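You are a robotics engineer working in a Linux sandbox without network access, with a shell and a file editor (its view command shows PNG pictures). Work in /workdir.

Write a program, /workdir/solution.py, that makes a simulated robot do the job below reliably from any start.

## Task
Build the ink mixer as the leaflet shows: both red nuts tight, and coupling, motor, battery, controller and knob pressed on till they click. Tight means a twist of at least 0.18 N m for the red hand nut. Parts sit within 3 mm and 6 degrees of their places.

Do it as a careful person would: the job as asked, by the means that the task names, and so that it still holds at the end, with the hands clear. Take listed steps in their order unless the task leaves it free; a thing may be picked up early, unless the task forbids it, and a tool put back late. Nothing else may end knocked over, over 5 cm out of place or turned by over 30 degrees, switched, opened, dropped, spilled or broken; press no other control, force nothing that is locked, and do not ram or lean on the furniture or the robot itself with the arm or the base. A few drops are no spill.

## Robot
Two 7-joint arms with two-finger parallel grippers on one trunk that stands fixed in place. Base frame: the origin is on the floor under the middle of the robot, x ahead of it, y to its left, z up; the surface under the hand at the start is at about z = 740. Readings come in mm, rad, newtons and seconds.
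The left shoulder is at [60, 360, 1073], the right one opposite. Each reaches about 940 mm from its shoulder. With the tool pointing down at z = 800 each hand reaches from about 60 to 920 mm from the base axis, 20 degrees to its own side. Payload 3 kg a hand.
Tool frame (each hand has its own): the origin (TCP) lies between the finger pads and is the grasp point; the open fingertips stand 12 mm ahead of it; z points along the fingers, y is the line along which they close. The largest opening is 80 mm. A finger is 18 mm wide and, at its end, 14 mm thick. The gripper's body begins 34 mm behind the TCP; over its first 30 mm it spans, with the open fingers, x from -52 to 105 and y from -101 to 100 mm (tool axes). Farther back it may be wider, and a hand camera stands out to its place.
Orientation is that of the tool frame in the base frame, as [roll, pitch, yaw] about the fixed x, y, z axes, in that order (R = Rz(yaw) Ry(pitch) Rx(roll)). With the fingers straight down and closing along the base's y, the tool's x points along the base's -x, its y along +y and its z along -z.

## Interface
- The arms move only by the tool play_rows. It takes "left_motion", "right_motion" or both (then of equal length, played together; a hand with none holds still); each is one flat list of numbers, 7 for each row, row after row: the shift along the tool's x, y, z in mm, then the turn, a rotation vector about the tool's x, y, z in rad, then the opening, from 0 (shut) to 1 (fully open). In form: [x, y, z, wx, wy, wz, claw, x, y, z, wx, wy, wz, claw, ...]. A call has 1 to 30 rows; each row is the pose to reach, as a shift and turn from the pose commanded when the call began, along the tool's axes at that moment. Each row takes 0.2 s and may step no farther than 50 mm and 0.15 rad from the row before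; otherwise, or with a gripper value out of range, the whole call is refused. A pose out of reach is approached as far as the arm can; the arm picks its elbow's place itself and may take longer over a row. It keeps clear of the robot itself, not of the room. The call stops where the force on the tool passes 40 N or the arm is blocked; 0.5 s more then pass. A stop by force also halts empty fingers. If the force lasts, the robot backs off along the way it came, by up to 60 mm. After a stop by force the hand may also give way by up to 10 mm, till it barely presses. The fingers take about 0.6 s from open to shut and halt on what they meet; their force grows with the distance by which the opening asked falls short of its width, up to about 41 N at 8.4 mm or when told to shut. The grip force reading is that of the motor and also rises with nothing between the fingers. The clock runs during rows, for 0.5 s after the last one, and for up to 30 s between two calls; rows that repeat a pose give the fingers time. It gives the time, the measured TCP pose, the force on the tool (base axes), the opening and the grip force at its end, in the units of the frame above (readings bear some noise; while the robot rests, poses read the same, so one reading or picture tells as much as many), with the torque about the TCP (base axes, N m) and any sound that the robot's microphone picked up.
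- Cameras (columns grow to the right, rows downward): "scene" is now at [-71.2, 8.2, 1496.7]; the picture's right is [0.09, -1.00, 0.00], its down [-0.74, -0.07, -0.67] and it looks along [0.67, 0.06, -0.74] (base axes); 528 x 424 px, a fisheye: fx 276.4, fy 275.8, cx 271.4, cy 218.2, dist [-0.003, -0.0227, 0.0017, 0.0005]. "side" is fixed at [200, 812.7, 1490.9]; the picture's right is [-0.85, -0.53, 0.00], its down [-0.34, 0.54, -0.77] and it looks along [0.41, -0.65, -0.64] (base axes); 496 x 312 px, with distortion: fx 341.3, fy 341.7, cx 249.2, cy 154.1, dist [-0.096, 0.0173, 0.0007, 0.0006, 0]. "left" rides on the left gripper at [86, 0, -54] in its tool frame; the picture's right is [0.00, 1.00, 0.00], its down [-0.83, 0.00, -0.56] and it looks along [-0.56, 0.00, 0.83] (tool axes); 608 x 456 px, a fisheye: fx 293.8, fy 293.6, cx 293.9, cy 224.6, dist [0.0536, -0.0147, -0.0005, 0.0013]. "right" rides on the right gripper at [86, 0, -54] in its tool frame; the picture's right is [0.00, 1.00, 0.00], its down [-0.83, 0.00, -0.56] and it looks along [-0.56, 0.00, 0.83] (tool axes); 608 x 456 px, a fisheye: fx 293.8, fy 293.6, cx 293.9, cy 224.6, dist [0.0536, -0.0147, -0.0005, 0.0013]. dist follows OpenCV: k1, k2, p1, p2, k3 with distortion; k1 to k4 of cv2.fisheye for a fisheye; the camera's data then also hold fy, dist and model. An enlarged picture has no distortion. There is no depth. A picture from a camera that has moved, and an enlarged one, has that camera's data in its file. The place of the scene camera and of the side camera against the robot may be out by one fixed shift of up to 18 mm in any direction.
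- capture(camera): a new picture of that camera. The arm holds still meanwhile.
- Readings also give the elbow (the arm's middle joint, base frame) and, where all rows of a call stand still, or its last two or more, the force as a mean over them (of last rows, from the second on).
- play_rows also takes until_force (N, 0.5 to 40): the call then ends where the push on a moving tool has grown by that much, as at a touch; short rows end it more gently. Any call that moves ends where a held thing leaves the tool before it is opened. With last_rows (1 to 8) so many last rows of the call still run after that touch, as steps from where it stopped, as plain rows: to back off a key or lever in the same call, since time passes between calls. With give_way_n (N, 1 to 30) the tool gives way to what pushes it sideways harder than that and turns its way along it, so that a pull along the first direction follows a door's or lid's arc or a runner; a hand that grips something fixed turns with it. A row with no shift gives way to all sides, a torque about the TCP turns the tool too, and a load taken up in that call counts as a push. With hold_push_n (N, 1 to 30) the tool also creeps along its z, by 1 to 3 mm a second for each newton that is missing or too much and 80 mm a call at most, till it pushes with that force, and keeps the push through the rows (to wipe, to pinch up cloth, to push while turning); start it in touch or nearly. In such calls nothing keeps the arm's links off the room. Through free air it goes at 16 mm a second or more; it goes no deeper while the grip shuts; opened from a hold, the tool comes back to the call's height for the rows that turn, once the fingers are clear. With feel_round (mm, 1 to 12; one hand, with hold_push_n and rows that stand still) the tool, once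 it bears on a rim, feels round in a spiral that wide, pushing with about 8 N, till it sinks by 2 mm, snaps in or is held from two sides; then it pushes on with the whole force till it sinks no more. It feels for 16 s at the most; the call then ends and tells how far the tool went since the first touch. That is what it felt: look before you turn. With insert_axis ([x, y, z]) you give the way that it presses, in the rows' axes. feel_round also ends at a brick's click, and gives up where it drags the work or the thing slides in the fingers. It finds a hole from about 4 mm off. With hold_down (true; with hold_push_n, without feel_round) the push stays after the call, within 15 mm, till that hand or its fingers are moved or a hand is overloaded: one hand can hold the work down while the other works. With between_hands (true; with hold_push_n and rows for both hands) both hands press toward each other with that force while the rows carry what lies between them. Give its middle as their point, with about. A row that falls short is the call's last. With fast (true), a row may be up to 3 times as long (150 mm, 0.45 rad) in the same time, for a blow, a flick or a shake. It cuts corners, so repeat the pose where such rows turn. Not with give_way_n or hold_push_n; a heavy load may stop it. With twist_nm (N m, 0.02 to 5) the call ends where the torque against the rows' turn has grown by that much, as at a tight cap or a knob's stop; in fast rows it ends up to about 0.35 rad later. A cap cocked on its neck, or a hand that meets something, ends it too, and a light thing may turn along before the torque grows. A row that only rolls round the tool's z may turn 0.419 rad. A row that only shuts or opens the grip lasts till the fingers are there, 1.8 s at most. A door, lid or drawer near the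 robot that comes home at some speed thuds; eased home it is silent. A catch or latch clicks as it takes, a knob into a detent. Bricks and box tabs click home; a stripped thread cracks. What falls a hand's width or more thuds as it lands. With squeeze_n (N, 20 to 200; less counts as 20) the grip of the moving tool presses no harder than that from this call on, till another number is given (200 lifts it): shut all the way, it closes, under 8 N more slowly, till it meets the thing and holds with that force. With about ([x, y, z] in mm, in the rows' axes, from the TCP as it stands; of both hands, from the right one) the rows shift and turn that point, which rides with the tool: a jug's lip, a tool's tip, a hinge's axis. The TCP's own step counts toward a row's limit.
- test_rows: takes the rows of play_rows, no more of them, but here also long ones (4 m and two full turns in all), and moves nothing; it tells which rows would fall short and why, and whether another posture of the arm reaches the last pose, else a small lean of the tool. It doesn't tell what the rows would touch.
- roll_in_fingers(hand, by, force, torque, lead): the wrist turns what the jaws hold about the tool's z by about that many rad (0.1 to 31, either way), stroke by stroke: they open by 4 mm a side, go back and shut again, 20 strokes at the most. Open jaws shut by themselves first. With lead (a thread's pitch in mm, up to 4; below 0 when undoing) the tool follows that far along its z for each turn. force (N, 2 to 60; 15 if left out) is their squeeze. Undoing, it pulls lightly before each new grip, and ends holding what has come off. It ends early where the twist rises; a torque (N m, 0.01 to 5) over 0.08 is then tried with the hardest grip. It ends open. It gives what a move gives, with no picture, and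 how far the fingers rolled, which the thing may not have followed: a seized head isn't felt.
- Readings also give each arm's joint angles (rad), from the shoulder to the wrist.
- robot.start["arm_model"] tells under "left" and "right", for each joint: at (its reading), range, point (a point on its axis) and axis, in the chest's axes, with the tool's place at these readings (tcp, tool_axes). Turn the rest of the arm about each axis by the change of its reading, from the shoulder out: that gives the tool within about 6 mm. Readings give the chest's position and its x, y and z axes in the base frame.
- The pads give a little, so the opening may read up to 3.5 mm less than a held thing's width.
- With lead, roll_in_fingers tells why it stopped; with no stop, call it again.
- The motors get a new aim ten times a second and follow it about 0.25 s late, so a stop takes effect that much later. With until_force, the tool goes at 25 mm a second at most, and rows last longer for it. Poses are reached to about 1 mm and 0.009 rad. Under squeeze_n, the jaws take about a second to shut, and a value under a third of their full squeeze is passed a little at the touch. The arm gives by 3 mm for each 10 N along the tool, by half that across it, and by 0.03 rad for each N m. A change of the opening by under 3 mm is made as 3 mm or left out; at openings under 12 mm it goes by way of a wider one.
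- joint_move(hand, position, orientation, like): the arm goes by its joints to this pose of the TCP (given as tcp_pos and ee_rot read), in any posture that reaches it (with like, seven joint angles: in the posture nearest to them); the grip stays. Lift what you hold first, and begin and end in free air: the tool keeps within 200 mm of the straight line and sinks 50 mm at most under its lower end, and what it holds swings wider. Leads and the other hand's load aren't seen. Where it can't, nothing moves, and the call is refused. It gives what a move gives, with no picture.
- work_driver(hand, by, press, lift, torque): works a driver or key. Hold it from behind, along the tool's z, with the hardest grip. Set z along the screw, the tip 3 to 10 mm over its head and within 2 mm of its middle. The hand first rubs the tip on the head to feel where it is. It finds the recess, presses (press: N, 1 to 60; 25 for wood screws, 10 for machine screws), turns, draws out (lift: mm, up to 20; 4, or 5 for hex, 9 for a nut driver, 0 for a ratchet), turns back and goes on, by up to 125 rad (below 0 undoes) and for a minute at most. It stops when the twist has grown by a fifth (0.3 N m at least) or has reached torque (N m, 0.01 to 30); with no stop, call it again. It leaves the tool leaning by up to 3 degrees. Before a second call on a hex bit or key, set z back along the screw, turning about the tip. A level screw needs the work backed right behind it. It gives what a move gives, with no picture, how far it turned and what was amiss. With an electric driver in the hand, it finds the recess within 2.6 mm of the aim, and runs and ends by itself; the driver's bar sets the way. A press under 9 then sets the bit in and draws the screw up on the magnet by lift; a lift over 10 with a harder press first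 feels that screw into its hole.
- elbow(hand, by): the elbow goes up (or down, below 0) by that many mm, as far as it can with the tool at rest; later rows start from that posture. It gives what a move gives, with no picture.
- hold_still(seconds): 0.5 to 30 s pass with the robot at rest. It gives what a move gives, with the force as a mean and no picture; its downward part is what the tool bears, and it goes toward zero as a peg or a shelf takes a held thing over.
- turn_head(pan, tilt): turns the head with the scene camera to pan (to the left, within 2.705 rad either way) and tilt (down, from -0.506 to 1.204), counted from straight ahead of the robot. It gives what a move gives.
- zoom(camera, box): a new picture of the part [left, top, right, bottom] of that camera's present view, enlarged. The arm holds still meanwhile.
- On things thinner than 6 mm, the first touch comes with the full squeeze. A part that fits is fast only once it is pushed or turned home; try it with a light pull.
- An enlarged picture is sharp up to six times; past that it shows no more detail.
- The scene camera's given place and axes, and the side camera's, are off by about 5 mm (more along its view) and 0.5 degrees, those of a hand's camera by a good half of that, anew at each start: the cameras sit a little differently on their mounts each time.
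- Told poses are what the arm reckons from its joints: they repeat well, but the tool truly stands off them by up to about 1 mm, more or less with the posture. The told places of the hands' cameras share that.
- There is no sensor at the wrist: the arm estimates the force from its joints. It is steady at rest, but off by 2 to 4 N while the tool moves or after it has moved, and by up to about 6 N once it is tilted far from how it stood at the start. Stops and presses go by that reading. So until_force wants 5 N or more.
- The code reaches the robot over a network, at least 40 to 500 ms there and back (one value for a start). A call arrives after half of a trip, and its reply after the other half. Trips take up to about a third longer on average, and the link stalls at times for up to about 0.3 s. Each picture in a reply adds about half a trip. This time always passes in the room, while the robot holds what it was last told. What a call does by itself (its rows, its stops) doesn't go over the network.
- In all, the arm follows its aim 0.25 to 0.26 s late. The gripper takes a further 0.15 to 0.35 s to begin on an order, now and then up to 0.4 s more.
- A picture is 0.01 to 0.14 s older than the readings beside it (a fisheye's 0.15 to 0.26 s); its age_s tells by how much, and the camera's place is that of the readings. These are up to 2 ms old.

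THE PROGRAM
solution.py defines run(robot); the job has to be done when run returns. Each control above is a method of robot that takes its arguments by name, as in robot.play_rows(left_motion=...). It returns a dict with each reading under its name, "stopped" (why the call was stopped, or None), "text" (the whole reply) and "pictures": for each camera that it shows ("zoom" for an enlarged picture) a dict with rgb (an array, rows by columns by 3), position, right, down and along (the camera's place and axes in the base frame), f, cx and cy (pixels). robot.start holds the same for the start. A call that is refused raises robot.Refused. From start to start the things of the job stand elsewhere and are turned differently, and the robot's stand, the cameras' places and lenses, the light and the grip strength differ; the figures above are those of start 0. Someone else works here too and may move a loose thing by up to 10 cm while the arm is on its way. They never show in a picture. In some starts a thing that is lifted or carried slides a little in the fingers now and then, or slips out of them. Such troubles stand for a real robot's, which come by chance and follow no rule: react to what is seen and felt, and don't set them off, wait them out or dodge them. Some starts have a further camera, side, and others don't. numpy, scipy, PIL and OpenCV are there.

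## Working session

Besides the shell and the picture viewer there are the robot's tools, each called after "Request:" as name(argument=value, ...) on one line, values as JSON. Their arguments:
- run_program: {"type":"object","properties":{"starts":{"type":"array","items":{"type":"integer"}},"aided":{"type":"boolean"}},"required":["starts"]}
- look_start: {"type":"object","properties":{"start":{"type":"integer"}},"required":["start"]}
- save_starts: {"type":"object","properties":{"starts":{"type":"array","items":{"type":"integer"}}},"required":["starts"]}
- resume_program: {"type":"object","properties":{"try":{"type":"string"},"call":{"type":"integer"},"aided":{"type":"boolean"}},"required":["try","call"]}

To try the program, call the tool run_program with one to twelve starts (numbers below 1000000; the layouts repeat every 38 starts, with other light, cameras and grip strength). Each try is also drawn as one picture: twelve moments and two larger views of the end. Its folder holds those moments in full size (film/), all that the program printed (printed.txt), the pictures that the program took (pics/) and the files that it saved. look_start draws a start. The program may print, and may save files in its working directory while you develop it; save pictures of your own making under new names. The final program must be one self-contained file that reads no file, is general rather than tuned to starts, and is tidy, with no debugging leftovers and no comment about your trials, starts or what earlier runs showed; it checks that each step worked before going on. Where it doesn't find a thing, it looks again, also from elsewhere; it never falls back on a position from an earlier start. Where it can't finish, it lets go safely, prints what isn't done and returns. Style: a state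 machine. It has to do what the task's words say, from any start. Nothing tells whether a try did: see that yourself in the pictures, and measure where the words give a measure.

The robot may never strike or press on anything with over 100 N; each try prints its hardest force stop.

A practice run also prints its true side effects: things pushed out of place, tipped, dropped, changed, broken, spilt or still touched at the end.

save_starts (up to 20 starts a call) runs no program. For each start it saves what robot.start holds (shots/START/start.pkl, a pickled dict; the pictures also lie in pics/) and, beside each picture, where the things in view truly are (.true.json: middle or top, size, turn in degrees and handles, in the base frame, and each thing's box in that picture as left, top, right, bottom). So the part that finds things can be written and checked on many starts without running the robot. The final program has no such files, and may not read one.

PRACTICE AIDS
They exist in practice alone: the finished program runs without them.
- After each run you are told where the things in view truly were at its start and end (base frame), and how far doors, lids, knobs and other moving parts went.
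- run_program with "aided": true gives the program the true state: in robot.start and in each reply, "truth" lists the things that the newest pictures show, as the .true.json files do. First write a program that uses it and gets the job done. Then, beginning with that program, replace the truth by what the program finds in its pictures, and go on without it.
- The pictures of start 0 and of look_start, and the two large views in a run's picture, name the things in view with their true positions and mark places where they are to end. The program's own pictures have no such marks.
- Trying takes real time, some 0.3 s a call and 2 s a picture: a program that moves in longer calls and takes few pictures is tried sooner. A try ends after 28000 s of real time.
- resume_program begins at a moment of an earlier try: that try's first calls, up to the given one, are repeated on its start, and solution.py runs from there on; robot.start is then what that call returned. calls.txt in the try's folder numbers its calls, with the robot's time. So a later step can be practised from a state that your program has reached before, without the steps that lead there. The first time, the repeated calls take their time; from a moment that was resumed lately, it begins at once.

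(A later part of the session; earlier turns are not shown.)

```bash
cd /workdir && cat src/25_bench.py
```

```text
# ------------------------------------------------------------------ the bench

BALL = 65.0


class Thing:
    """Something on the table. frame is None while its place is unknown.

    not_at are the places where a close look didn't find it.
    """

    def __init__(self, name, frame=None):
        self.name, self.kind, self.frame = name, KINDS[name], frame
        self.shape, self.fitted, self.not_at = self.kind.shape, False, []

    @property
    def middle(self):
        return place(self.frame, self.shape.centre)

    @property
    def points(self):
        return place(self.frame, self.shape.points)


class Relief:
    """A map of heights over the table."""

    CELL, CORNER, SIZE = 2.0, np.array([150.0, -800.0]), (500, 900)

    def __init__(self, heights):
        self.heights = heights

    @classmethod
    def cells(cls, points):
        cells = ((points[..., :2] - cls.CORNER) / cls.CELL).astype(int)
        return cells[..., 0].clip(0, cls.SIZE[0] - 1), cells[..., 1].clip(0, cls.SIZE[1] - 1)

    @classmethod
    def grid(cls, step):
        """Points on the table, step mm apart."""
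        x, y = np.mgrid[step / 2:cls.SIZE[0] * cls.CELL:step, step / 2:cls.SIZE[1] * cls.CELL:step]
        return np.dstack([x + cls.CORNER[0], y + cls.CORNER[1], np.full(x.shape, TABLE)])

    def at(self, points):
        return self.heights[self.cells(points)]

    def grown(self, margin):
        size = 2 * int(round(margin / self.CELL)) + 1
        return Relief(cv2.dilate(self.heights, cv2.getStructuringElement(cv2.MORPH_ELLIPSE, (size, size))))

    @cached_property
    def under_ball(self):
        """How high the centre of a ball on the relief is, on a coarser grid."""
        x, y = np.mgrid[-8:9, -8:9] * 4 * self.CELL
        squares = BALL ** 2 - x ** 2 - y ** 2
        coarse = cv2.dilate(self.heights, np.ones((9, 9), np.uint8))[2::4, 2::4]
        return grey_dilation(coarse, footprint=squares > 0, structure=np.sqrt(np.abs(squares)))

    def ball_room(self, centres):
        """For each set of balls, how far it stays above the relief."""
        x, y = self.cells(centres)
        return (centres[..., 2] - self.under_ball[x // 4, y // 4]).min(-1)

    def room(self, frames, points):
        """For each frame, how far the points that ride with it stay above the relief."""
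        rooms = []
        for some in np.array_split(frames.astype(np.float32), 1 + len(frames) * len(points) // 500000):
            placed = points.astype(np.float32) @ some[:, :3, :3].transpose(0, 2, 1) + some[:, None, :3, 3]
            rooms.append((placed[..., 2] - self.at(placed)).min(1))
        return np.concatenate(rooms)


class Bench:
    """What is known about the table and the things on it."""

    WOOD = np.array([0.18, 0.22], np.float32)

    def __init__(self, parts):
        self.stand, self.parts, self.fixtures = Thing("stand", np.eye(4)), parts, []
        self.clutter = np.full(Relief.SIZE, TABLE, np.float32)
        self.top = np.ones(Relief.SIZE, bool)

    def things(self, *without):
        return [t for t in (self.stand, *self.fixtures, *self.parts) if t.frame is not None and t not in without]

    def loose(self, *without):
        return [part for part in self.parts if part.frame is not None and not part.fitted and part not in without]

    def others(self, *without):
        """The things that may hide others, as (shape, frame)."""
        return [(t.shape, t.frame) for t in self.things(*without) if t.name != "board"]

    def relief(self, *without):
        heights = self.clutter.copy()
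        for thing in self.things(*without):
            points = place(thing.frame, thing.shape.skin)
            np.maximum.at(heights, Relief.cells(points), points[:, 2].astype(np.float32))
        return Relief(heights)

    def spots(self, step, *without):
        """Places where a thing may lie, on each level that is near."""
        grid = Relief.grid(step).reshape(-1, 3)
        grid = grid[cv2.erode(self.top.astype(np.uint8), np.ones((15, 15), np.uint8))[Relief.cells(grid)] > 0]
        heights = self.relief(*self.loose(), *without).heights
        square = np.ones((int(1.5 * step / Relief.CELL),) * 2, np.uint8)
        level = cv2.morphologyEx(heights, cv2.MORPH_OPEN, np.ones((9, 9), np.uint8))
        low, high = (Relief(each(level, square)).at(grid) for each in (cv2.erode, cv2.dilate))
        return np.vstack([np.c_[grid[:, :2], low], np.c_[grid[:, :2], high][high > low + 3]])

    def read_survey(self, pictures):
        """Calibrates the cameras and maps everything that the pictures of a survey show."""
        cameras = list(dict.fromkeys(picture.camera for picture in pictures))
        for camera in cameras:
            ratios = [p.ratios[p.clear][::7] for p in pictures if p.camera is camera]
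            camera.grey = np.median(np.vstack(ratios), 0) - self.WOOD
        if not self.find_mixer(pictures):
            return False
        self.map_clutter(pictures)
        self.find_boards(pictures)
        self.find_parts([part for part in self.parts if not part.fitted], pictures)
        return True

    def find_mixer(self, pictures):
        """Searches for the stand, which is nearly the same from both ends. Tells whether it is in the pictures."""
        kind, grid = self.stand.kind, Relief.grid(48).reshape(-1, 3)
        guesses = search(kind, kind.stances(LEVEL, 12), tinted_spots(kind, grid, pictures), 8, pictures)
        return self.tune([guess @ turn("z", angle) for guess in guesses[:1] for angle in (0, np.pi)], pictures, (12, 8, 5, 3, 1.5))

    def tune(self, guesses, pictures, reaches):
        """Calibrates cameras on the mixer, from the best of some guesses at its pose. Tells whether it is there."""
        cameras, group = list(dict.fromkeys(picture.camera for picture in pictures)), self.group
        before, trials = [camera.mount for camera in cameras], []
        for guess in guesses:
            frame = calibrate([(group, guess)], pictures, reaches)[0]
            trials.append((fit(group, frame, pictures, reaches[-1:], ON_TABLE), [camera.mount for camera in cameras]))
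            for camera, mount in zip(cameras, before):
                camera.mount = mount
        best, mounts = max(trials, key=lambda trial: trial[0].share, default=(Fit(None), before))
        if best.share < 0.5:
            return False
        self.shift_mixer(best.frame @ inverse(self.stand.frame))
        for camera, mount in zip(cameras, mounts):
            camera.mount = mount
        return True

    def map_clutter(self, pictures):
        """Marks the table's top, and raises a mound over each large patch that isn't wood."""
        step = 5
        grid = Relief.grid(step)
        points, wood, say = grid.reshape(-1, 3), 0, 0
        for picture in pictures:
            tints = cv2.remap(picture.ratios, picture.pixels(grid).astype(np.float32), None, cv2.INTER_LINEAR)
            weight = (picture.shows(points) * (picture.scale(points) - 0.3).clip(0) ** 2).reshape(grid.shape[:2])
            wood, say = wood + weight * (length(tints - picture.camera.grey - self.WOOD) < 0.125), say + weight
        bare = cv2.blur(wood / (say + 1e-6), (3, 3)) > 0.45
        bare |= self.stand.shape.distance(local(self.stand.frame, grid + 5 * UP)) < 15
        foreign = cv2.morphologyEx((~bare).astype(np.uint8), cv2.MORPH_OPEN, np.ones((90 // step,) * 2, np.uint8))
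        front = int(np.median(bare.argmax(0)[bare.any(0)]))
        top = foreign == 0
        top[:front] = False
        foreign[:front + 3] = 0
        depth = step * cv2.distanceTransform(foreign * (say > 0.002), cv2.DIST_L2, 3)
        size = Relief.SIZE[::-1]
        self.clutter = cv2.resize(TABLE + np.minimum(3 * depth, 270), size)
        self.top = cv2.resize(top.astype(np.uint8), size, interpolation=cv2.INTER_NEAREST) > 0

    def find_boards(self, pictures):
        """Finds the two low boards that the parts come on. The left one carries two pegs."""
        self.fixtures, kind = [], KINDS["board"]
        stances = np.array([turn("z", angle) for angle in np.radians(np.arange(-12, 13, 1.5))])
        for group in places(kind, search(kind, stances, self.spots(24, self.stand), 4, pictures), 2, 290):
            found = max((appraise(kind, each[0], pictures, self.others(), reaches=(8, 4, 1.5), freedom=ON_TABLE)
                         for each in places(kind, group, 4, 8)), key=lambda each: each.share)
            if found.share > 0.45:
                self.fixtures.append(Thing("board", shift(*found.frame[:2, 3], TABLE) @ turn("z", heading(found.frame[:3, 0]))))
        self.fixtures += [Thing("pegs", board.frame) for board in self.fixtures if board.middle[1] > 150]

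    def find_parts(self, parts, pictures, spots=None):
        """Gives each part the best of the poses found for its kind that no other thing has taken."""
        for part in parts:
            part.frame = None
        spots, offers = self.spots(24) if spots is None else spots, []
        spots = spots[sum(picture.shows(spots) * picture.say(spots) for picture in pictures) > 0.6]
        for name in dict.fromkeys(part.name for part in parts):
            kind = KINDS[name]
            near = spots if kind.tint is None else tinted_spots(kind, spots, pictures)
            guesses = search(kind, kind.stances(kind.rests, 6), near, 4, pictures)
            for group in places(kind, guesses, 5, 20 + kind.shape.radius / 4):
                found = identify(kind, group, 3, pictures, reaches=(6, 3, 1.5))[0]
                if self.top[Relief.cells(place(found.frame, kind.shape.points))].mean() > 0.9:
                    offers.append((found, name))
        for found, name in sorted(offers, key=lambda offer: -offer[0].score):
            part = next((part for part in parts if part.name == name and part.frame is None), None)
            if part and found.score > 0.22 and not self.taken(part, found.frame):
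                part.frame = found.frame

    def review(self, lost, pictures):
        """Looks for a lost part, and for all other loose ones that aren't where they were."""
        moved = [lost]
        for part in self.parts:
            if part is not lost and not part.fitted:
                seen = Fit(None) if part.frame is None else appraise(part.kind, part.frame, pictures, self.others(part, lost))
                if part.frame is None or seen.views > 1.5 and seen.share < 0.35:
                    moved.append(part)
        self.find_parts(moved, pictures)

    def taken(self, thing, frame):
        """Whether a pose would put a thing into another, or where it was seen not to be."""
        if any(length(spot - place(frame, thing.shape.centre)) < 12 for spot in thing.not_at):
            return True
        for other in self.things(thing, *self.fixtures):
            for a, b in (((thing.shape, frame), (other.shape, other.frame)), ((other.shape, other.frame), (thing.shape, frame))):
                if (b[0].distance(local(b[1], place(a[1], a[0].inside))) < -1).mean() > 0.2:
                    return True
            if length(other.middle - place(frame, thing.shape.centre)) < 15:
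                return True
        return False

    def recognise(self, part, pictures):
        """The best pose for a part near where it is expected, and the best one turned otherwise."""
        kind, others, reaches = part.kind, self.others(part), (5, 2.5, 1.2, 0.7)
        spots = self.spots(18, part)
        spots = spots[length((spots - part.middle)[:, :2]) < 26]
        guesses = search(kind, kind.stances(kind.rests, 4), spots, 3, pictures)
        fits = identify(kind, guesses, 5, pictures, others, reaches=reaches)
        fits += [appraise(kind, part.frame, pictures, others, reaches=reaches)]
        best = max(fits, key=lambda each: each.evidence)
        fits += [appraise(kind, best.frame @ kind.spun(*twin), pictures, others, reaches=reaches)
                 for twin in (("x", np.pi), ("y", np.pi), ("z", kind.period / 2))]
        fits.sort(key=lambda each: -each.evidence)
        best = fits[0]
        if lean(best.frame) * kind.shape.radius < 1:
            best = appraise(kind, upright(best.frame, middles(kind, best.frame)), pictures, others, reaches=(1.2, 0.7), freedom=FLAT)
        rivals = [each for each in fits if kind.angle(each.frame, best.frame) > 0.6]
        return best, rivals[0] if rivals else Fit(None)

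    @property
    def mixer(self):
        return [self.stand] + [part for part in self.parts if part.fitted]

    @property
    def group(self):
        return Group([(thing.shape, thing.frame) for thing in self.mixer])

    def shift_mixer(self, change):
        for thing in self.mixer:
            thing.frame = change @ thing.frame

    def track_mixer(self, pictures, others=(), reaches=(4, 2, 1, 0.7), turns=(0,)):
        """Refits the stand, which may have turned, with all that is on it. Tells whether the pictures bear it out."""
        level = upright(self.stand.frame, self.stand.middle)
        found = max((fit(self.group, level @ turn("z", angle), pictures, reaches, (30, 30, 3, 0.004, 0.004, 0.3),
                         [*self.others(*self.mixer), *others]) for angle in turns), key=lambda each: each.share)
        if found.share > 0.47:
            self.shift_mixer(found.frame @ inverse(self.stand.frame))
        return found.share > 0.47
```

```bash
cd /workdir && cat src/30_arm.py src/45_scout.py
```

```text
# ------------------------------------------------------------------ arms

DOWN = pose(rotation=np.diag([-1.0, 1.0, -1.0]))
WIDE = 80.0


def tool_at(position, yaw=0.0, pitch=0.0):
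    """A tool pose pointing down, turned by yaw and then pitched about its closing line."""
    return pose(position) @ turn("z", yaw) @ DOWN @ turn("y", pitch)


class Linkage:
    """The kinematics of one arm, for many postures at a time."""

    def __init__(self, model, chest):
        self.axes = np.array(model["axis"]) @ chest[:3, :3].T
        self.points = place(chest, np.array(model["point"]))
        self.rest = np.array(model["at"])
        self.low, self.high = np.array(model["range"]).T
        self.tool = chest @ pose(model["tcp"], Rotation.from_matrix(np.array(model["tool_axes"]).T).as_matrix())
        self.skews = np.cross(np.eye(3)[None], unit(self.axes)[:, None])

    def forward(self, joints):
        """The tool's poses, and the joints' axes and points."""
        rotation, origin = np.tile(np.eye(3), (len(joints), 1, 1)), np.zeros((len(joints), 3))
        axes, points = [], []
        for axis, point, skew, angle in zip(self.axes, self.points, self.skews, (joints - self.rest).T):
            axes.append(rotation @ axis)
            points.append(rotation @ point + origin)
            angle = angle[:, None, None]
            rotation = rotation @ (np.eye(3) + np.sin(angle) * skew + (1 - np.cos(angle)) * (skew @ skew))
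            origin = points[-1] - rotation @ point
        tools = np.tile(np.eye(4), (len(joints), 1, 1))
        tools[:, :3, :3], tools[:, :3, 3] = rotation, origin
        return tools @ self.tool, np.stack(axes, 1), np.stack(points, 1)

    def solve(self, targets, seed=None, rounds=30):
        """Elbow-up postures for tool poses, and by how many mm each misses."""
        if seed is None:
            bearing = heading(targets[:, :3, 3] - self.points[0]) * self.axes[0, 2]
            seed = np.tile((0, 0.4, 0, 1.9, 0, 0.9, 0), (len(targets), 1)) + np.outer(bearing, np.eye(7)[0])
            x = np.einsum("nij,ni->nj", self.forward(seed)[0][:, :3, :3], targets[:, :3, 0])
            seed[:, 6] += heading(x) * self.roll_sign
        joints = np.broadcast_to(seed, (len(targets), 7)).copy()
        middle, half = (self.high + self.low) / 2, (self.high - self.low) / 2
        for _ in range(rounds):
            tools, axes, points = self.forward(joints)
            error = np.c_[(targets[:, :3, 3] - tools[:, :3, 3]) / 300, vector_of(targets[:, :3, :3] @ tools[:, :3, :3].transpose(0, 2, 1))]
            jacobian = np.concatenate([np.cross(axes, tools[:, None, :3, 3] - points) / 300, axes], 2)
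            ease = -0.3 * ((joints - middle) / half) ** 7 * (1, 1, 1, 0, 1, 1, 0) - 0.1 * joints * (0, 0, 1, 0, 0.3, 0, 0)
            wanted = error - np.einsum("nji,nj->ni", jacobian, ease)
            gram = jacobian.transpose(0, 2, 1) @ jacobian + 1e-3 * np.eye(6)
            step = ease + (jacobian @ np.linalg.solve(gram, wanted[..., None]))[..., 0]
            joints += step * np.minimum(1, 0.4 / (np.abs(step).max(1, keepdims=True) + 1e-9))
            joints[:, :6] = np.clip(joints[:, :6], self.low[:6] + 0.05, self.high[:6] - 0.05)
        joints[:, 6] = middle[6] + wrap(joints[:, 6] - middle[6])
        return joints, 300 * length(error)

    def balls(self, joints):
        """The centres of balls, BALL mm in radius, that fill the wrist and the forearm."""
        _, axes, points = self.forward(joints)
        wrist, across = points[:, 5], axes[:, 5]
        return np.stack([wrist + along * (points[:, 3] - wrist) + aside * across
                         for along, width in ((0, 65), (0.25, 65), (0.5, 45), (0.75, 45), (1, 60)) for aside in (-width, width)], 1)

    @property
    def roll_sign(self):
        return np.sign(dot(self.axes[6], self.tool[:3, 2]))


class Link:
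    """The line to the robot. Keeps the newest readings and the sounds heard."""

    def __init__(self, robot):
        self.robot, self.reply, self.sounds = robot, robot.start, []

    def call(self, control, **arguments):
        try:
            self.reply = {**self.reply, **getattr(self.robot, control)(**arguments)}
        except self.robot.Refused as refusal:
            self.reply = {**self.reply, "stopped": "refused", "text": str(refusal)}
        for line in self.reply["text"].lower().splitlines():
            if line.startswith("heard"):
                self.sounds += re.findall("snap|click|pop", line)
        return self.reply


class Arm:
    """One arm with its gripper and camera."""

    def __init__(self, link, side):
        start = link.reply
        self.link, self.side = link, side
        self.out = 1 if side == "left" else -1
        self.linkage = Linkage(start["arm_model"][side], pose(start["chest position"], np.array(start["chest axes"]).T))
        self.shoulder = self.linkage.points[1]
        self.opening = WIDE
        self.camera, self.lens = Camera(), start["pictures"][side]
        self.eye = inverse(self.tool) @ Picture(self.lens, self.camera).told

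    def reading(self, name):
        return np.array(self.link.reply[f"{self.side}_{name}"], float)

    @property
    def tool(self):
        return pose(self.reading("tcp_pos"), Rotation.from_euler("xyz", self.reading("ee_rot")).as_matrix())

    @property
    def width(self):
        return float(self.reading("gripper_width"))

    def span(self, points):
        """How far points are from the shoulder, seen from above."""
        return length((points - self.shoulder)[..., :2])

    def burden(self, tools, costs, relief, spare=14):
        """Adds to costs how awkward tool poses are; infinite where the arm has no room or no reach to spare."""
        linkage, targets = self.linkage, tools.copy()
        targets[:, :3, 3] += spare * (unit((tools[:, :3, 3] - self.shoulder) * (1, 1, 0)) + UP)
        wrist = self.span(targets[:, :3, 3] - 210 * targets[:, :3, 2])
        strain, near = np.full(len(tools), np.inf), np.flatnonzero((wrist < 850) & np.isfinite(costs))
        if len(near):
            joints, miss = linkage.solve(targets[near])
            used = np.abs(2 * joints - linkage.high - linkage.low) / (linkage.high - linkage.low)
            room = relief.ball_room(linkage.balls(joints)) - 15
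            strain[near] = np.where((miss < 1) & (used[:, 6] < 0.93) & (room > 5),
                                    2 * (used[:, 4:] ** 8).sum(1) + (np.maximum(wrist[near] - 680, 0) / 100) ** 2
                                    + np.maximum(60 - room, 0) / 20, np.inf)
        return costs + strain

    def play(self, frames, **options):
        """Plays tool poses as rows. Tells whether they ran to their end."""
        for first in range(0, len(frames), 30):
            steps = inverse(self.tool) @ np.array(frames[first:first + 30])
            rows = np.c_[steps[:, :3, 3], vector_of(steps), np.full(len(steps), self.opening / WIDE)]
            if self.link.call("play_rows", **{f"{self.side}_motion": rows.ravel().tolist()}, **options)["stopped"]:
                return False
        return True

    def path(self, start, target, pace=1.0):
        """Eased poses on a straight line, rolling the way that the wrist allows."""
        tilt = vector_of(swing(start[:3, 2], target[:3, 2]))
        roll = heading((rotation_of(tilt) @ start[:3, :3]).T @ target[:3, 0])
        way = target[:3, 3] - start[:3, 3]
        if abs(roll) > 0.3:
            wrist = self.linkage.solve(np.array([start, target]))[0][:, 6]
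            now = self.reading("joint angles")[6]
            wrist[0] = now + wrap(wrist[0] - now)
            roll += 2 * np.pi * round((self.linkage.roll_sign * (wrist[1] - wrist[0]) - roll) / (2 * np.pi))
        cruise = max(length(way) / 36, np.hypot(length(tilt), roll) / 0.115) / pace
        speeds = np.ones(1) if cruise < 0.3 else np.r_[0.5, np.ones(int(cruise)), 0.5]
        return [pose(start[:3, 3] + s * way, rotation_of(s * tilt) @ start[:3, :3]) @ turn("z", s * roll)
                for s in np.cumsum(speeds) / speeds.sum()]

    def move(self, target, pace=1.0, rest=0, **options):
        return self.play(self.path(self.tool, target, pace) + [target] * rest, **options)

    def travel(self, target, relief, load=None, opening=None):
        """Goes up, across above everything on the way, and down. Tells whether it got there.

        load are points in the tool's frame. A new opening is made once the hand is up.
        """
        opening = self.opening if opening is None else min(opening, WIDE)
        start, points = self.tool, hand_skin(max(self.width, opening))
        points = points if load is None else np.vstack([points, load])
        route = np.array([start] + self.path(start, target, 3 / 8))
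        room = np.minimum(relief.grown(14).room(route, points),
                          relief.ball_room(self.linkage.balls(self.linkage.solve(route)[0])) - 20)
        level = (route[:, 2, 3] - room).max() + 12
        if load is None and length(target[:2, 3] - start[:2, 3]) > 220:
            level = max(level, TABLE + 165)
        up, over = (shift(z=max(level - end[2, 3], 0)) @ end for end in (start, target))
        rise, descends, rest = self.path(start, up), level > target[2, 3], [target] * 2
        if opening != self.opening and room[0] < 0:
            if not self.play(rise):
                return False
            rise = []
        self.opening = opening
        if not self.play(rise + self.path(up, over) + ([] if descends else rest)):
            return False
        if self.raise_elbow() or descends:
            return self.play(self.path(self.tool, target) + rest) and self.misses(target) < 6
        return self.misses(target) < 6

    def raise_elbow(self):
        """Lifts an elbow that has wandered down. Tells whether it had."""
        sag = self.linkage.forward(self.linkage.solve(self.tool[None])[0])[2][0, 3, 2] - self.reading("elbow")[2]
        if sag > 25:
            self.link.call("elbow", hand=self.side, by=float(sag))
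        return sag > 25

    @property
    def twisted(self):
        """Whether the arm has wound itself up toward the end of a joint."""
        return np.abs(self.reading("joint angles")[[0, 2, 4]]).max() > 2.2

    def untwist(self):
        """Takes the plain posture for the tool's pose. The hand swings wide on the way."""
        self.link.call("joint_move", hand=self.side, position=self.reading("tcp_pos").tolist(),
                       orientation=self.reading("ee_rot").tolist(), like=self.linkage.solve(self.tool[None])[0][0].tolist())

    def misses(self, target):
        error = inverse(target) @ self.tool
        return length(error[:3, 3]) + 100 * length(vector_of(error))

    def lift(self, height, **options):
        return self.move(shift(z=height) @ self.tool, **options)

    def push(self, force, rows=3, **options):
        """Pushes straight down with a force."""
        self.play([self.tool] * rows, hold_push_n=force, insert_axis=(-self.tool[2, :3]).tolist(), **options)

    def jaws(self, opening, **options):
        self.opening = float(np.clip(opening, 0, WIDE))
        self.play([self.tool] * 2, **options)

    def blinds(self):
        """The fingers and the palm, as things that hide others."""
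        finger = shift(y=self.width / 2)
        return [(FINGER, self.tool @ finger), (FINGER, self.tool @ turn("z", np.pi) @ finger), (PALM, self.tool)]

    def look(self):
        data = self.link.call("capture", camera=self.side)["pictures"][self.side]
        return Picture(data, self.camera, self.blinds())

    def zoom(self, points, margin=10.0):
        """An enlarged picture of the place round some points."""
        view = Picture(self.lens, self.camera)
        view.told = self.tool @ self.eye
        pixels = view.pixels(points)
        size = np.array(view.rgb.shape[1::-1])
        middle = ((pixels.min(0) + pixels.max(0)) / 2).clip(40, size - 40)
        half = np.clip(np.ptp(pixels, axis=0).max() / 2 + margin * view.scale(points.mean(0)), size[0] / 12, 200)
        box = np.r_[np.maximum(middle - half, 0), np.minimum(middle + half, size)]
        data = self.link.call("zoom", camera=self.side, box=box.tolist())["pictures"]["zoom"]
        return Picture(data, self.camera, self.blinds())

    def viewpoint(self, point, distance, yaw, pitch=0.0):
        """The tool pose that has a point a little above the middle of the camera's view."""
        tool = tool_at((0, 0, 0), yaw, pitch)
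        return pose(point - place(tool @ self.eye, distance * np.array([0, -0.12, 1]))) @ tool


# ------------------------------------------------------------------ looking

class Scout:
    """Takes the hand cameras round the bench, one arm at a time, and notes what they show."""

    VIEWS = dict(left=((550, 400, 0), (600, 580, -90), (720, 620, -90), (800, 550, -135), (700, 300, -90), (750, 150, 45)),
                 right=((550, -150, 0), (600, -300, 90), (720, -300, 90), (800, -300, -45), (650, -50, -90), (650, 100, 135)))

    def __init__(self, bench, planner):
        self.bench, self.planner, self.arms = bench, planner, planner.arms

    def park(self, arm):
        home = tool_at((540, 580 * arm.out, 1060))
        if arm.misses(home) > 20:
            arm.travel(home, self.bench.relief())
        if arm.twisted and arm.misses(home) < 80:
            arm.untwist()

    def call_up(self, arm):
        """Gives an arm the table to itself."""
        for each in self.arms:
            if each is not arm or each.twisted:
                self.park(each)

    def survey(self, aside=(0, 0)):
        """Wide pictures of the whole table."""
        pictures = []
        for arm in self.arms:
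            self.call_up(arm)
            arm.opening = WIDE
            for x, y, yaw in self.VIEWS[arm.side]:
                arm.travel(tool_at((x + aside[0], y + aside[1], TABLE + 240), np.radians(yaw), 0.25), self.bench.relief())
                pictures.append(arm.look())
        return pictures

    def visit(self, arm, thing, earlier, distance):
        """Brings a camera to a new side of a thing."""
        self.call_up(arm)
        view = self.planner.viewpoint(arm, thing.middle, thing.points, earlier, distance, (thing,))
        if view is None:
            return False
        if not arm.travel(view, self.bench.relief(), opening=WIDE):
            self.planner.failed.append(view)
        return arm.misses(view) < 40

    def tour(self, arm, thing, count, distance, margin=None):
        """Pictures of a thing from several sides: enlarged with a margin, or wide without one."""
        pictures = []
        for _ in range(count + 1):
            if len(pictures) < count and self.visit(arm, thing, pictures, distance):
                pictures.append(arm.look() if margin is None else arm.zoom(thing.points, margin))
        return pictures

    def look_round(self, thing):
        """Wide pictures of the place round where a thing was."""
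        return self.tour(self.planner.nearest(thing.middle), thing, 4, 240)

    def tune_cameras(self):
        """Calibrates each camera closely on the stand. Tells whether it was where it was thought to be."""
        stand = self.bench.stand
        return any([self.bench.tune([stand.frame], self.tour(arm, stand, 3, 170, 0), (5, 3, 1.5, 1, 0.7)) for arm in self.arms[::-1]])

    def find_mixer(self):
        return self.bench.find_mixer(self.look_round(self.bench.stand)) or self.bench.find_mixer(self.survey())

    def locate(self, part):
        """Looks closely at a loose part till it is clear how it lies. Tells whether it is there."""
        arm, pictures, best = self.planner.nearest(part.middle), [], Fit(None)
        for _ in range(4):
            if self.visit(arm, part, pictures, 110 + part.shape.radius):
                pictures.append(arm.zoom(part.points, 22))
            if len(pictures) > 1:
                best, rival = self.bench.recognise(part, pictures)
                if best.score < 0.24:
                    part.not_at.append(part.middle)
                    return False
                part.frame = best.frame
                if best.score > 0.36 and best.evidence - rival.evidence > 8 + 0.15 * best.evidence:
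                    break
        if best.score > 0.33:
            part.not_at = []
        return best.score > 0.33

    def inspect(self, arm, part):
        """Looks from two sides at the mixer round a part. Gives the part's fit, or None if the mixer isn't there."""
        pictures = self.tour(arm, part, 2, 120 + part.shape.radius, 40)
        if not self.bench.track_mixer(pictures, [(part.shape, part.frame)] * (not part.fitted)):
            return None
        others, reaches = self.bench.others(part), (4, 2, 1.2, 0.7)
        straight = appraise(part.kind, upright(part.frame, part.middle), pictures, others, reaches=reaches, freedom=FLAT)
        free = max((appraise(part.kind, shift(z=height) @ part.frame, pictures, others, reaches=reaches) for height in (0, 5, 10)),
                   key=lambda each: each.evidence)
        return free if free.evidence > straight.evidence + 4 + 0.03 * straight.extent else straight
```

```bash
cd /workdir && cat src/40_plan.py
```

```text
# ------------------------------------------------------------------ planning

PICK_GAP, RELEASE_GAP = 9.0, 5.0
RING, HOOK = np.array([HUB, 0, 28.0]), 14.0


def tilt_of(tools):
    """How far tools point from straight down, in degrees."""
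    return np.degrees(np.arccos(np.clip(-tools[..., 2, 2], -1, 1)))


def tilt_cost(tools):
    return np.where(tilt_of(tools) < 66, (tilt_of(tools) / 25) ** 2, np.inf)


class Hold:
    """Tool poses in a part's frame that differ only by a turn about its axis, and their costs."""

    def __init__(self, grip, turns, grasps, costs):
        self.grip, self.turns, self.grasps, self.costs = grip, turns, grasps, costs


class Move:
    """A way to bring a part to a goal: the arm, the tool's pose in the part's frame and the grip."""

    def __init__(self, arm, grasp, grip, goal):
        self.arm, self.grasp, self.grip, self.goal = arm, grasp, grip, goal


class Planner:
    """Chooses grasps, free spots and viewpoints that the arms can reach and that touch nothing."""

    def __init__(self, bench, arms):
        self.bench, self.arms, self.failed = bench, arms, []

    def holds(self, part, pitches, goal_lean):
        """The ways to hold a part as it lies, first those that are cheap there and at the goal."""
        holds = []
        for grip in GRIPS[part.name]:
            turns = grip.turns
            if len(turns) > 2 and abs(part.frame[2, 2]) < 0.995:
                turns = heading(np.cross(UP @ part.frame[:3, :3], UP)) + np.radians(np.arange(0, 360, 15))
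            spins = np.array([shift(*grip.at) @ turn("z", angle) for angle in turns])
            low, high = grip.z
            line = np.outer(np.arange(low + 0.5, high), UP)
            for pitch in np.radians(pitches):
                for height in np.r_[np.arange(high + 6, high - 12, -2), np.arange(high - 16, low - 8, -5)]:
                    for back in (0, 3, 6, 9) if abs(np.sin(pitch)) > 0.3 else (0,):
                        grasp = tool_at((0, 0, height), 0, pitch) @ shift(z=-back)
                        x, _, z = local(grasp, line).T
                        bite = ((np.abs(x) < 8.5) & (z > -6) & (z < 12)).sum()
                        if bite < 6:
                            continue
                        tools = part.frame @ spins @ grasp
                        askew = np.abs(tools[:, 2, 1])
                        costs = (0.3 * (min(len(line), 16) - min(bite, 16)) + 0.12 * back + tilt_cost(tools)
                                 + length((tools[:, :3, 3] - part.middle)[:, :2]) / 30
                                 + np.where(askew < 0.4, 10 * askew ** 2, np.inf))
                        if np.isfinite(costs.min()):
                            holds.append(Hold(grip, turns, spins @ grasp, costs))
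        return sorted(holds, key=lambda hold: hold.costs.min() + ((tilt_of(hold.grasps[0]) - goal_lean) / 30) ** 2)

    def crowding(self, tools, costs, opening, reliefs):
        """Adds a cost for how near the hand comes to things and to poses that failed; infinite where it would touch."""
        costs, points = costs.copy(), hand_skin(min(opening, WIDE))
        for failed in self.failed:
            change = inverse(failed) @ tools
            costs += 8 * np.exp(-(length(change[:, :3, 3]) / 60) ** 2 - (length(vector_of(change)) / 0.6) ** 2)
        for relief, cost in zip(reliefs, (np.inf, 1.5, 0.7)):
            some = np.isfinite(costs)
            if some.any():
                costs[some] += np.where(relief.room(tools[some], points) < 1.5, cost, 0)
        return costs

    def pair(self, part, pitches, ends_for, goal_lean=0):
        """The cheapest move found. ends_for gives a hold's tool poses at the goal, with a cost for each grasp."""
        around = self.bench.relief(part)
        there = around.grown(2), around.grown(6), around.grown(12)
        here = self.bench.relief().grown(2), *there[1:]
        moves = []
        for hold in self.holds(part, pitches, goal_lean):
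            if len(moves) >= 10 or any(total < hold.costs.min() + 1 for total, _ in moves):
                break
            ends, links = ends_for(hold)
            if not len(ends):
                continue
            tools = part.frame @ hold.grasps
            picks = self.crowding(tools, hold.costs, hold.grip.width + 2 * PICK_GAP, here)
            wanted = np.where(np.isfinite((picks[:, None] + links).min(0)), tilt_cost(ends), np.inf)
            puts = self.crowding(ends, wanted, hold.grip.width + 2 * RELEASE_GAP, there)
            for arm in self.arms if np.isfinite(puts.min()) else ():
                totals = arm.burden(tools, picks, here[0])[:, None] + links
                totals += arm.burden(ends, np.where(np.isfinite(totals.min(0)), puts, np.inf), there[0], 30)
                a, b = np.unravel_index(totals.argmin(), totals.shape)
                if np.isfinite(totals[a, b]):
                    moves.append((totals[a, b], Move(arm, hold.grasps[a], hold.grip, ends[b] @ inverse(hold.grasps[a]))))
        return min(moves, key=lambda each: each[0], default=(0, None))[1]

    def allows(self, arm, tool, part, opening):
        """Whether an arm reaches a tool pose with the hand touching nothing but a part."""
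        relief = self.bench.relief(part)
        return relief.room(tool[None], hand_skin(opening))[0] > -1 and np.isfinite(arm.burden(tool[None], np.zeros(1), relief)[0])

    def to_seat(self, step, seat):
        """A move that takes a step's part straight to its seat, or None."""
        part = step.part

        def ends_for(hold):
            ends = shift(z=step.drop) @ seat @ hold.grasps
            roll = wrap(heading(ends[:, :3, 0]) - heading((part.frame @ hold.grasps)[:, :3, 0])[:, None])
            same = np.abs(wrap(hold.turns - hold.turns[:, None], part.kind.period)) < 0.01 if part.kind.period > 3 else True
            return ends, np.where(same, 0.1 * np.abs(roll), np.inf)

        if lean(part.frame) > (0.15 if step.finish == "screw" else 0.6):
            return None
        return self.pair(part, (0,) if step.finish == "screw" else (0, -8, 8, -15, 15, -22, 22, -30, 30), ends_for)

    def to_free_spot(self, part, seat, shun=None):
        """A move that stands a part up within reach of its seat, or None.

        It may be let go leaning, best where it doesn't fall back against the palm.
        One that is upside down is first laid down; one that lies badly is first laid elsewhere.
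        """
        spots, prices = self.free_spots(part, seat, shun)
        now, shares = lean(part.frame), np.linspace(0, 1, 4)

        def ends_for(hold):
            grasp = hold.grasps[hold.costs.argmin()]
            hand = place(grasp, hand_skin(hold.grip.width))
            for share, angle in zip(shares, leans):
                frame = min((pose(rotation=rotation_of(a * grasp[:3, 1])) for a in (angle, -angle)), key=lambda f: tilt_of(f @ grasp))
                foot = min(place(frame, part.shape.points), key=lambda point: point[2])
                if tilt_of(frame @ grasp) < 66 and place(frame, hand)[:, 2].min() > foot[2] + 1.5:
                    goals = spots @ shift(*-place(frame, part.shape.centre)[:2], -foot[2]) @ frame
                    outward = unit((goals[:, :3, 3] - self.nearest(goals[0, :3, 3]).shoulder) * (1, 1, 0))
                    costs = prices + 4 * share ** 2 + 4 * (angle > 1) * np.abs(dot(goals[:, :3, 2], outward))
                    if angle < 1 and part.shape.distance(local(upright(frame, foot), place(frame @ grasp, HAND_SKIN))).min() < 4:
                        costs += 3
                    return goals @ grasp, np.tile(costs, (len(hold.turns), 1))
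            return [], None

        tries = [np.radians(90 + 28 * shares) if now > 2.2 else part.kind.righting * shares]
        if 0.6 < now <= 2.2:
            tries += [np.pi - tries[0]] * part.kind.reversible + [[now]]
        for leans in tries if len(spots) else ():
            move = self.pair(part, range(-180, 180, 6) if now > 0.6 else range(-36, 37, 6), ends_for, np.degrees(leans[0]))
            if move:
                return move
        return None

    def press_point(self, part):
        """An arm and its tool pose, if there is one, with the fingertips on a part's top."""
        tools = np.array([tool_at(part.middle, yaw) for yaw in np.radians(range(0, 360, 10))])
        tools[:, 2, 3] -= self.bench.relief().room(tools, hand_skin(HOOK))
        around = self.bench.relief(part)
        costs = self.crowding(shift(z=-4) @ tools, np.zeros(len(tools)), HOOK, [around.grown(margin) for margin in (0, 4, 8)])
        costs = np.array([arm.burden(tools, costs, around) for arm in self.arms])
        side, best = np.unravel_index(costs.argmin(), costs.shape)
        return self.arms[side], tools[best] if np.isfinite(costs.min()) else None

    def nearest(self, point):
        return min(self.arms, key=lambda arm: arm.span(point))

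    def hook(self):
        """An arm and its tool pose, if there is one, with the fingers in the stand's ring."""
        ring, relief = place(self.bench.stand.frame, RING), self.bench.relief()
        tools = np.array([tool_at(ring, yaw, pitch) for yaw in np.radians(range(0, 360, 5)) for pitch in np.radians(range(-15, 16, 5))])
        costs = self.crowding(tools, tilt_cost(tools), HOOK, [Relief(relief.grown(margin).heights - 10) for margin in (2, 8, 13)])
        arm = self.nearest(ring)
        costs = arm.burden(tools, costs, relief)
        return arm, tools[costs.argmin()] if np.isfinite(costs.min()) else None

    def stand_route(self, tool, *without):
        """The shifts, step by step, that slide the hooked stand within reach of both arms, and how bad its place then is."""
        stand = self.bench.stand
        relief = self.bench.relief(stand, *without)
        offsets = np.moveaxis(np.mgrid[-340:41:10, -250:251:10, :1][..., 0], 0, -1).astype(float)
        bare = (relief.heights < TABLE + 2) & self.bench.top
        room = Relief(Relief.CELL * cv2.distanceTransform(bare.astype(np.uint8), cv2.DIST_L2, 3))
        room = room.at(offsets[:, :, None] + stand.points[stand.shape.points[:, 2] < 1]).min(-1)
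        steps = np.where(length(offsets) < 1, 0, np.inf).astype(np.float32)
        hand = relief.grown(10).room(np.array([pose(each) @ tool for each in offsets.reshape(-1, 3)]), hand_skin(WIDE))
        free = (room >= min(14, room[steps == 0][0] - 1)) & (hand.reshape(room.shape) > 5) | (steps == 0)
        for _ in range(45):
            steps = np.where(free, np.minimum(steps, cv2.erode(steps, np.ones((3, 3), np.uint8)) + 1), np.inf).astype(np.float32)
        ends = stand.middle + offsets
        spans = np.array([arm.span(ends) for arm in self.arms])
        costs = (steps / 15 + np.maximum(530 - ends[..., 0], 0) / 25
                 + np.maximum(spans - 680, 0).sum(0) / 25 + np.maximum(spans.min(0) - 640, 0) / 5)
        for part in self.bench.loose(*without):
            costs += np.maximum(190 - length((ends - part.middle)[..., :2]), 0) ** 2 / 1500
        route = [np.unravel_index(costs.argmin(), costs.shape)]
        while steps[route[-1]]:
            before = (steps == steps[route[-1]] - 1) & (length(offsets - offsets[route[-1]]) < 15)
            route.append(np.unravel_index(np.where(before, length(offsets), np.inf).argmin(), costs.shape))
        return np.array([offsets[cell] for cell in route[::-1]]), costs.min()

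    def lane(self, tool):
        """The points that the stand would pass over if no loose part lay in its way, and what that would gain."""
        shifts, cost = self.stand_route(tool, *self.bench.loose())
        return (self.bench.stand.points[::4] + shifts[:, None]).reshape(-1, 3), self.stand_route(tool)[1] - cost

    def free_spots(self, part, seat, shun):
        """Level places with room round them and away from the points to shun, at several yaws, and their costs."""
        relief = self.bench.relief(part)
        step = cv2.morphologyEx(relief.heights, cv2.MORPH_GRADIENT, np.ones((3, 3), np.uint8)) > 3
        even, room = (Relief(Relief.CELL * cv2.distanceTransform((free & self.bench.top).astype(np.uint8), cv2.DIST_L2, 3))
                      for free in (~step & (relief.heights < BOARD + 2), relief.heights < BOARD + 2))
        spots = Relief.grid(20).reshape(-1, 3)
        spots[:, 2] = relief.at(spots)
        reach = length(part.shape.points[:, :2] - part.shape.centre[:2]).max()
        fitters = [arm for arm in self.arms if arm.span(seat[:3, 3]) < 720] or [self.nearest(seat[:3, 3])]
        spans = np.min([arm.span(spots) for arm in fitters], 0)
        costs = (length(spots - part.middle) / 400 + np.abs(spans - 540) / 150
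                 + np.maximum(reach + 100 - room.at(spots), 0) / 25)
        costs[(even.at(spots) < reach + 14) | (spans > 740) | (length(spots - part.middle) < 50)] = np.inf
        if shun is not None:
            costs[gaps(spots, shun) < 100 + reach] = np.inf
        frames, prices = [], []
        while len(frames) < 96 and np.isfinite(costs.min()):
            spot = spots[costs.argmin()]
            frames += [pose(spot) @ turn("z", yaw) for yaw in np.radians(range(0, 360, 30))]
            prices += [costs.min()] * 12
            costs[length(spots - spot) < 70] = np.inf
        return np.array(frames), np.array(prices)

    def viewpoint(self, arm, point, points, earlier, distance, without=()):
        """A tool pose from which some points are well seen, from another side than in earlier pictures."""
        tools = np.array([arm.viewpoint(point, distance + more, yaw, pitch) for more in (0, 35, 75, 130)
                          for pitch in (-0.15, 0.15) for yaw in np.radians(range(0, 360, 20))])
        eyes = (tools @ arm.eye)[:, :3, 3]
        sights = unit(eyes - point)
        costs = length(eyes - point) / 60 + sights[:, 2] + length(tools[:, :3, 3] - arm.tool[:3, 3]) / 400
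        for picture in earlier:
            costs += 4 * np.exp(-(length(sights - unit(picture.eye - point)) / 0.7) ** 2)
        relief = self.bench.relief()
        costs = self.crowding(shift(z=-10) @ tools, costs, WIDE, [relief.grown(12)])
        some = points[::1 + len(points) // 40]
        for shape, frame in self.bench.others(*without):
            if length(place(frame, shape.centre) - point) < shape.radius + 150:
                costs += [4 * shape.hides(local(frame, some), local(frame, eye), -1).mean() for eye in eyes]
        costs = arm.burden(tools, costs, relief)
        return tools[costs.argmin()] if np.isfinite(costs.min()) else None
```

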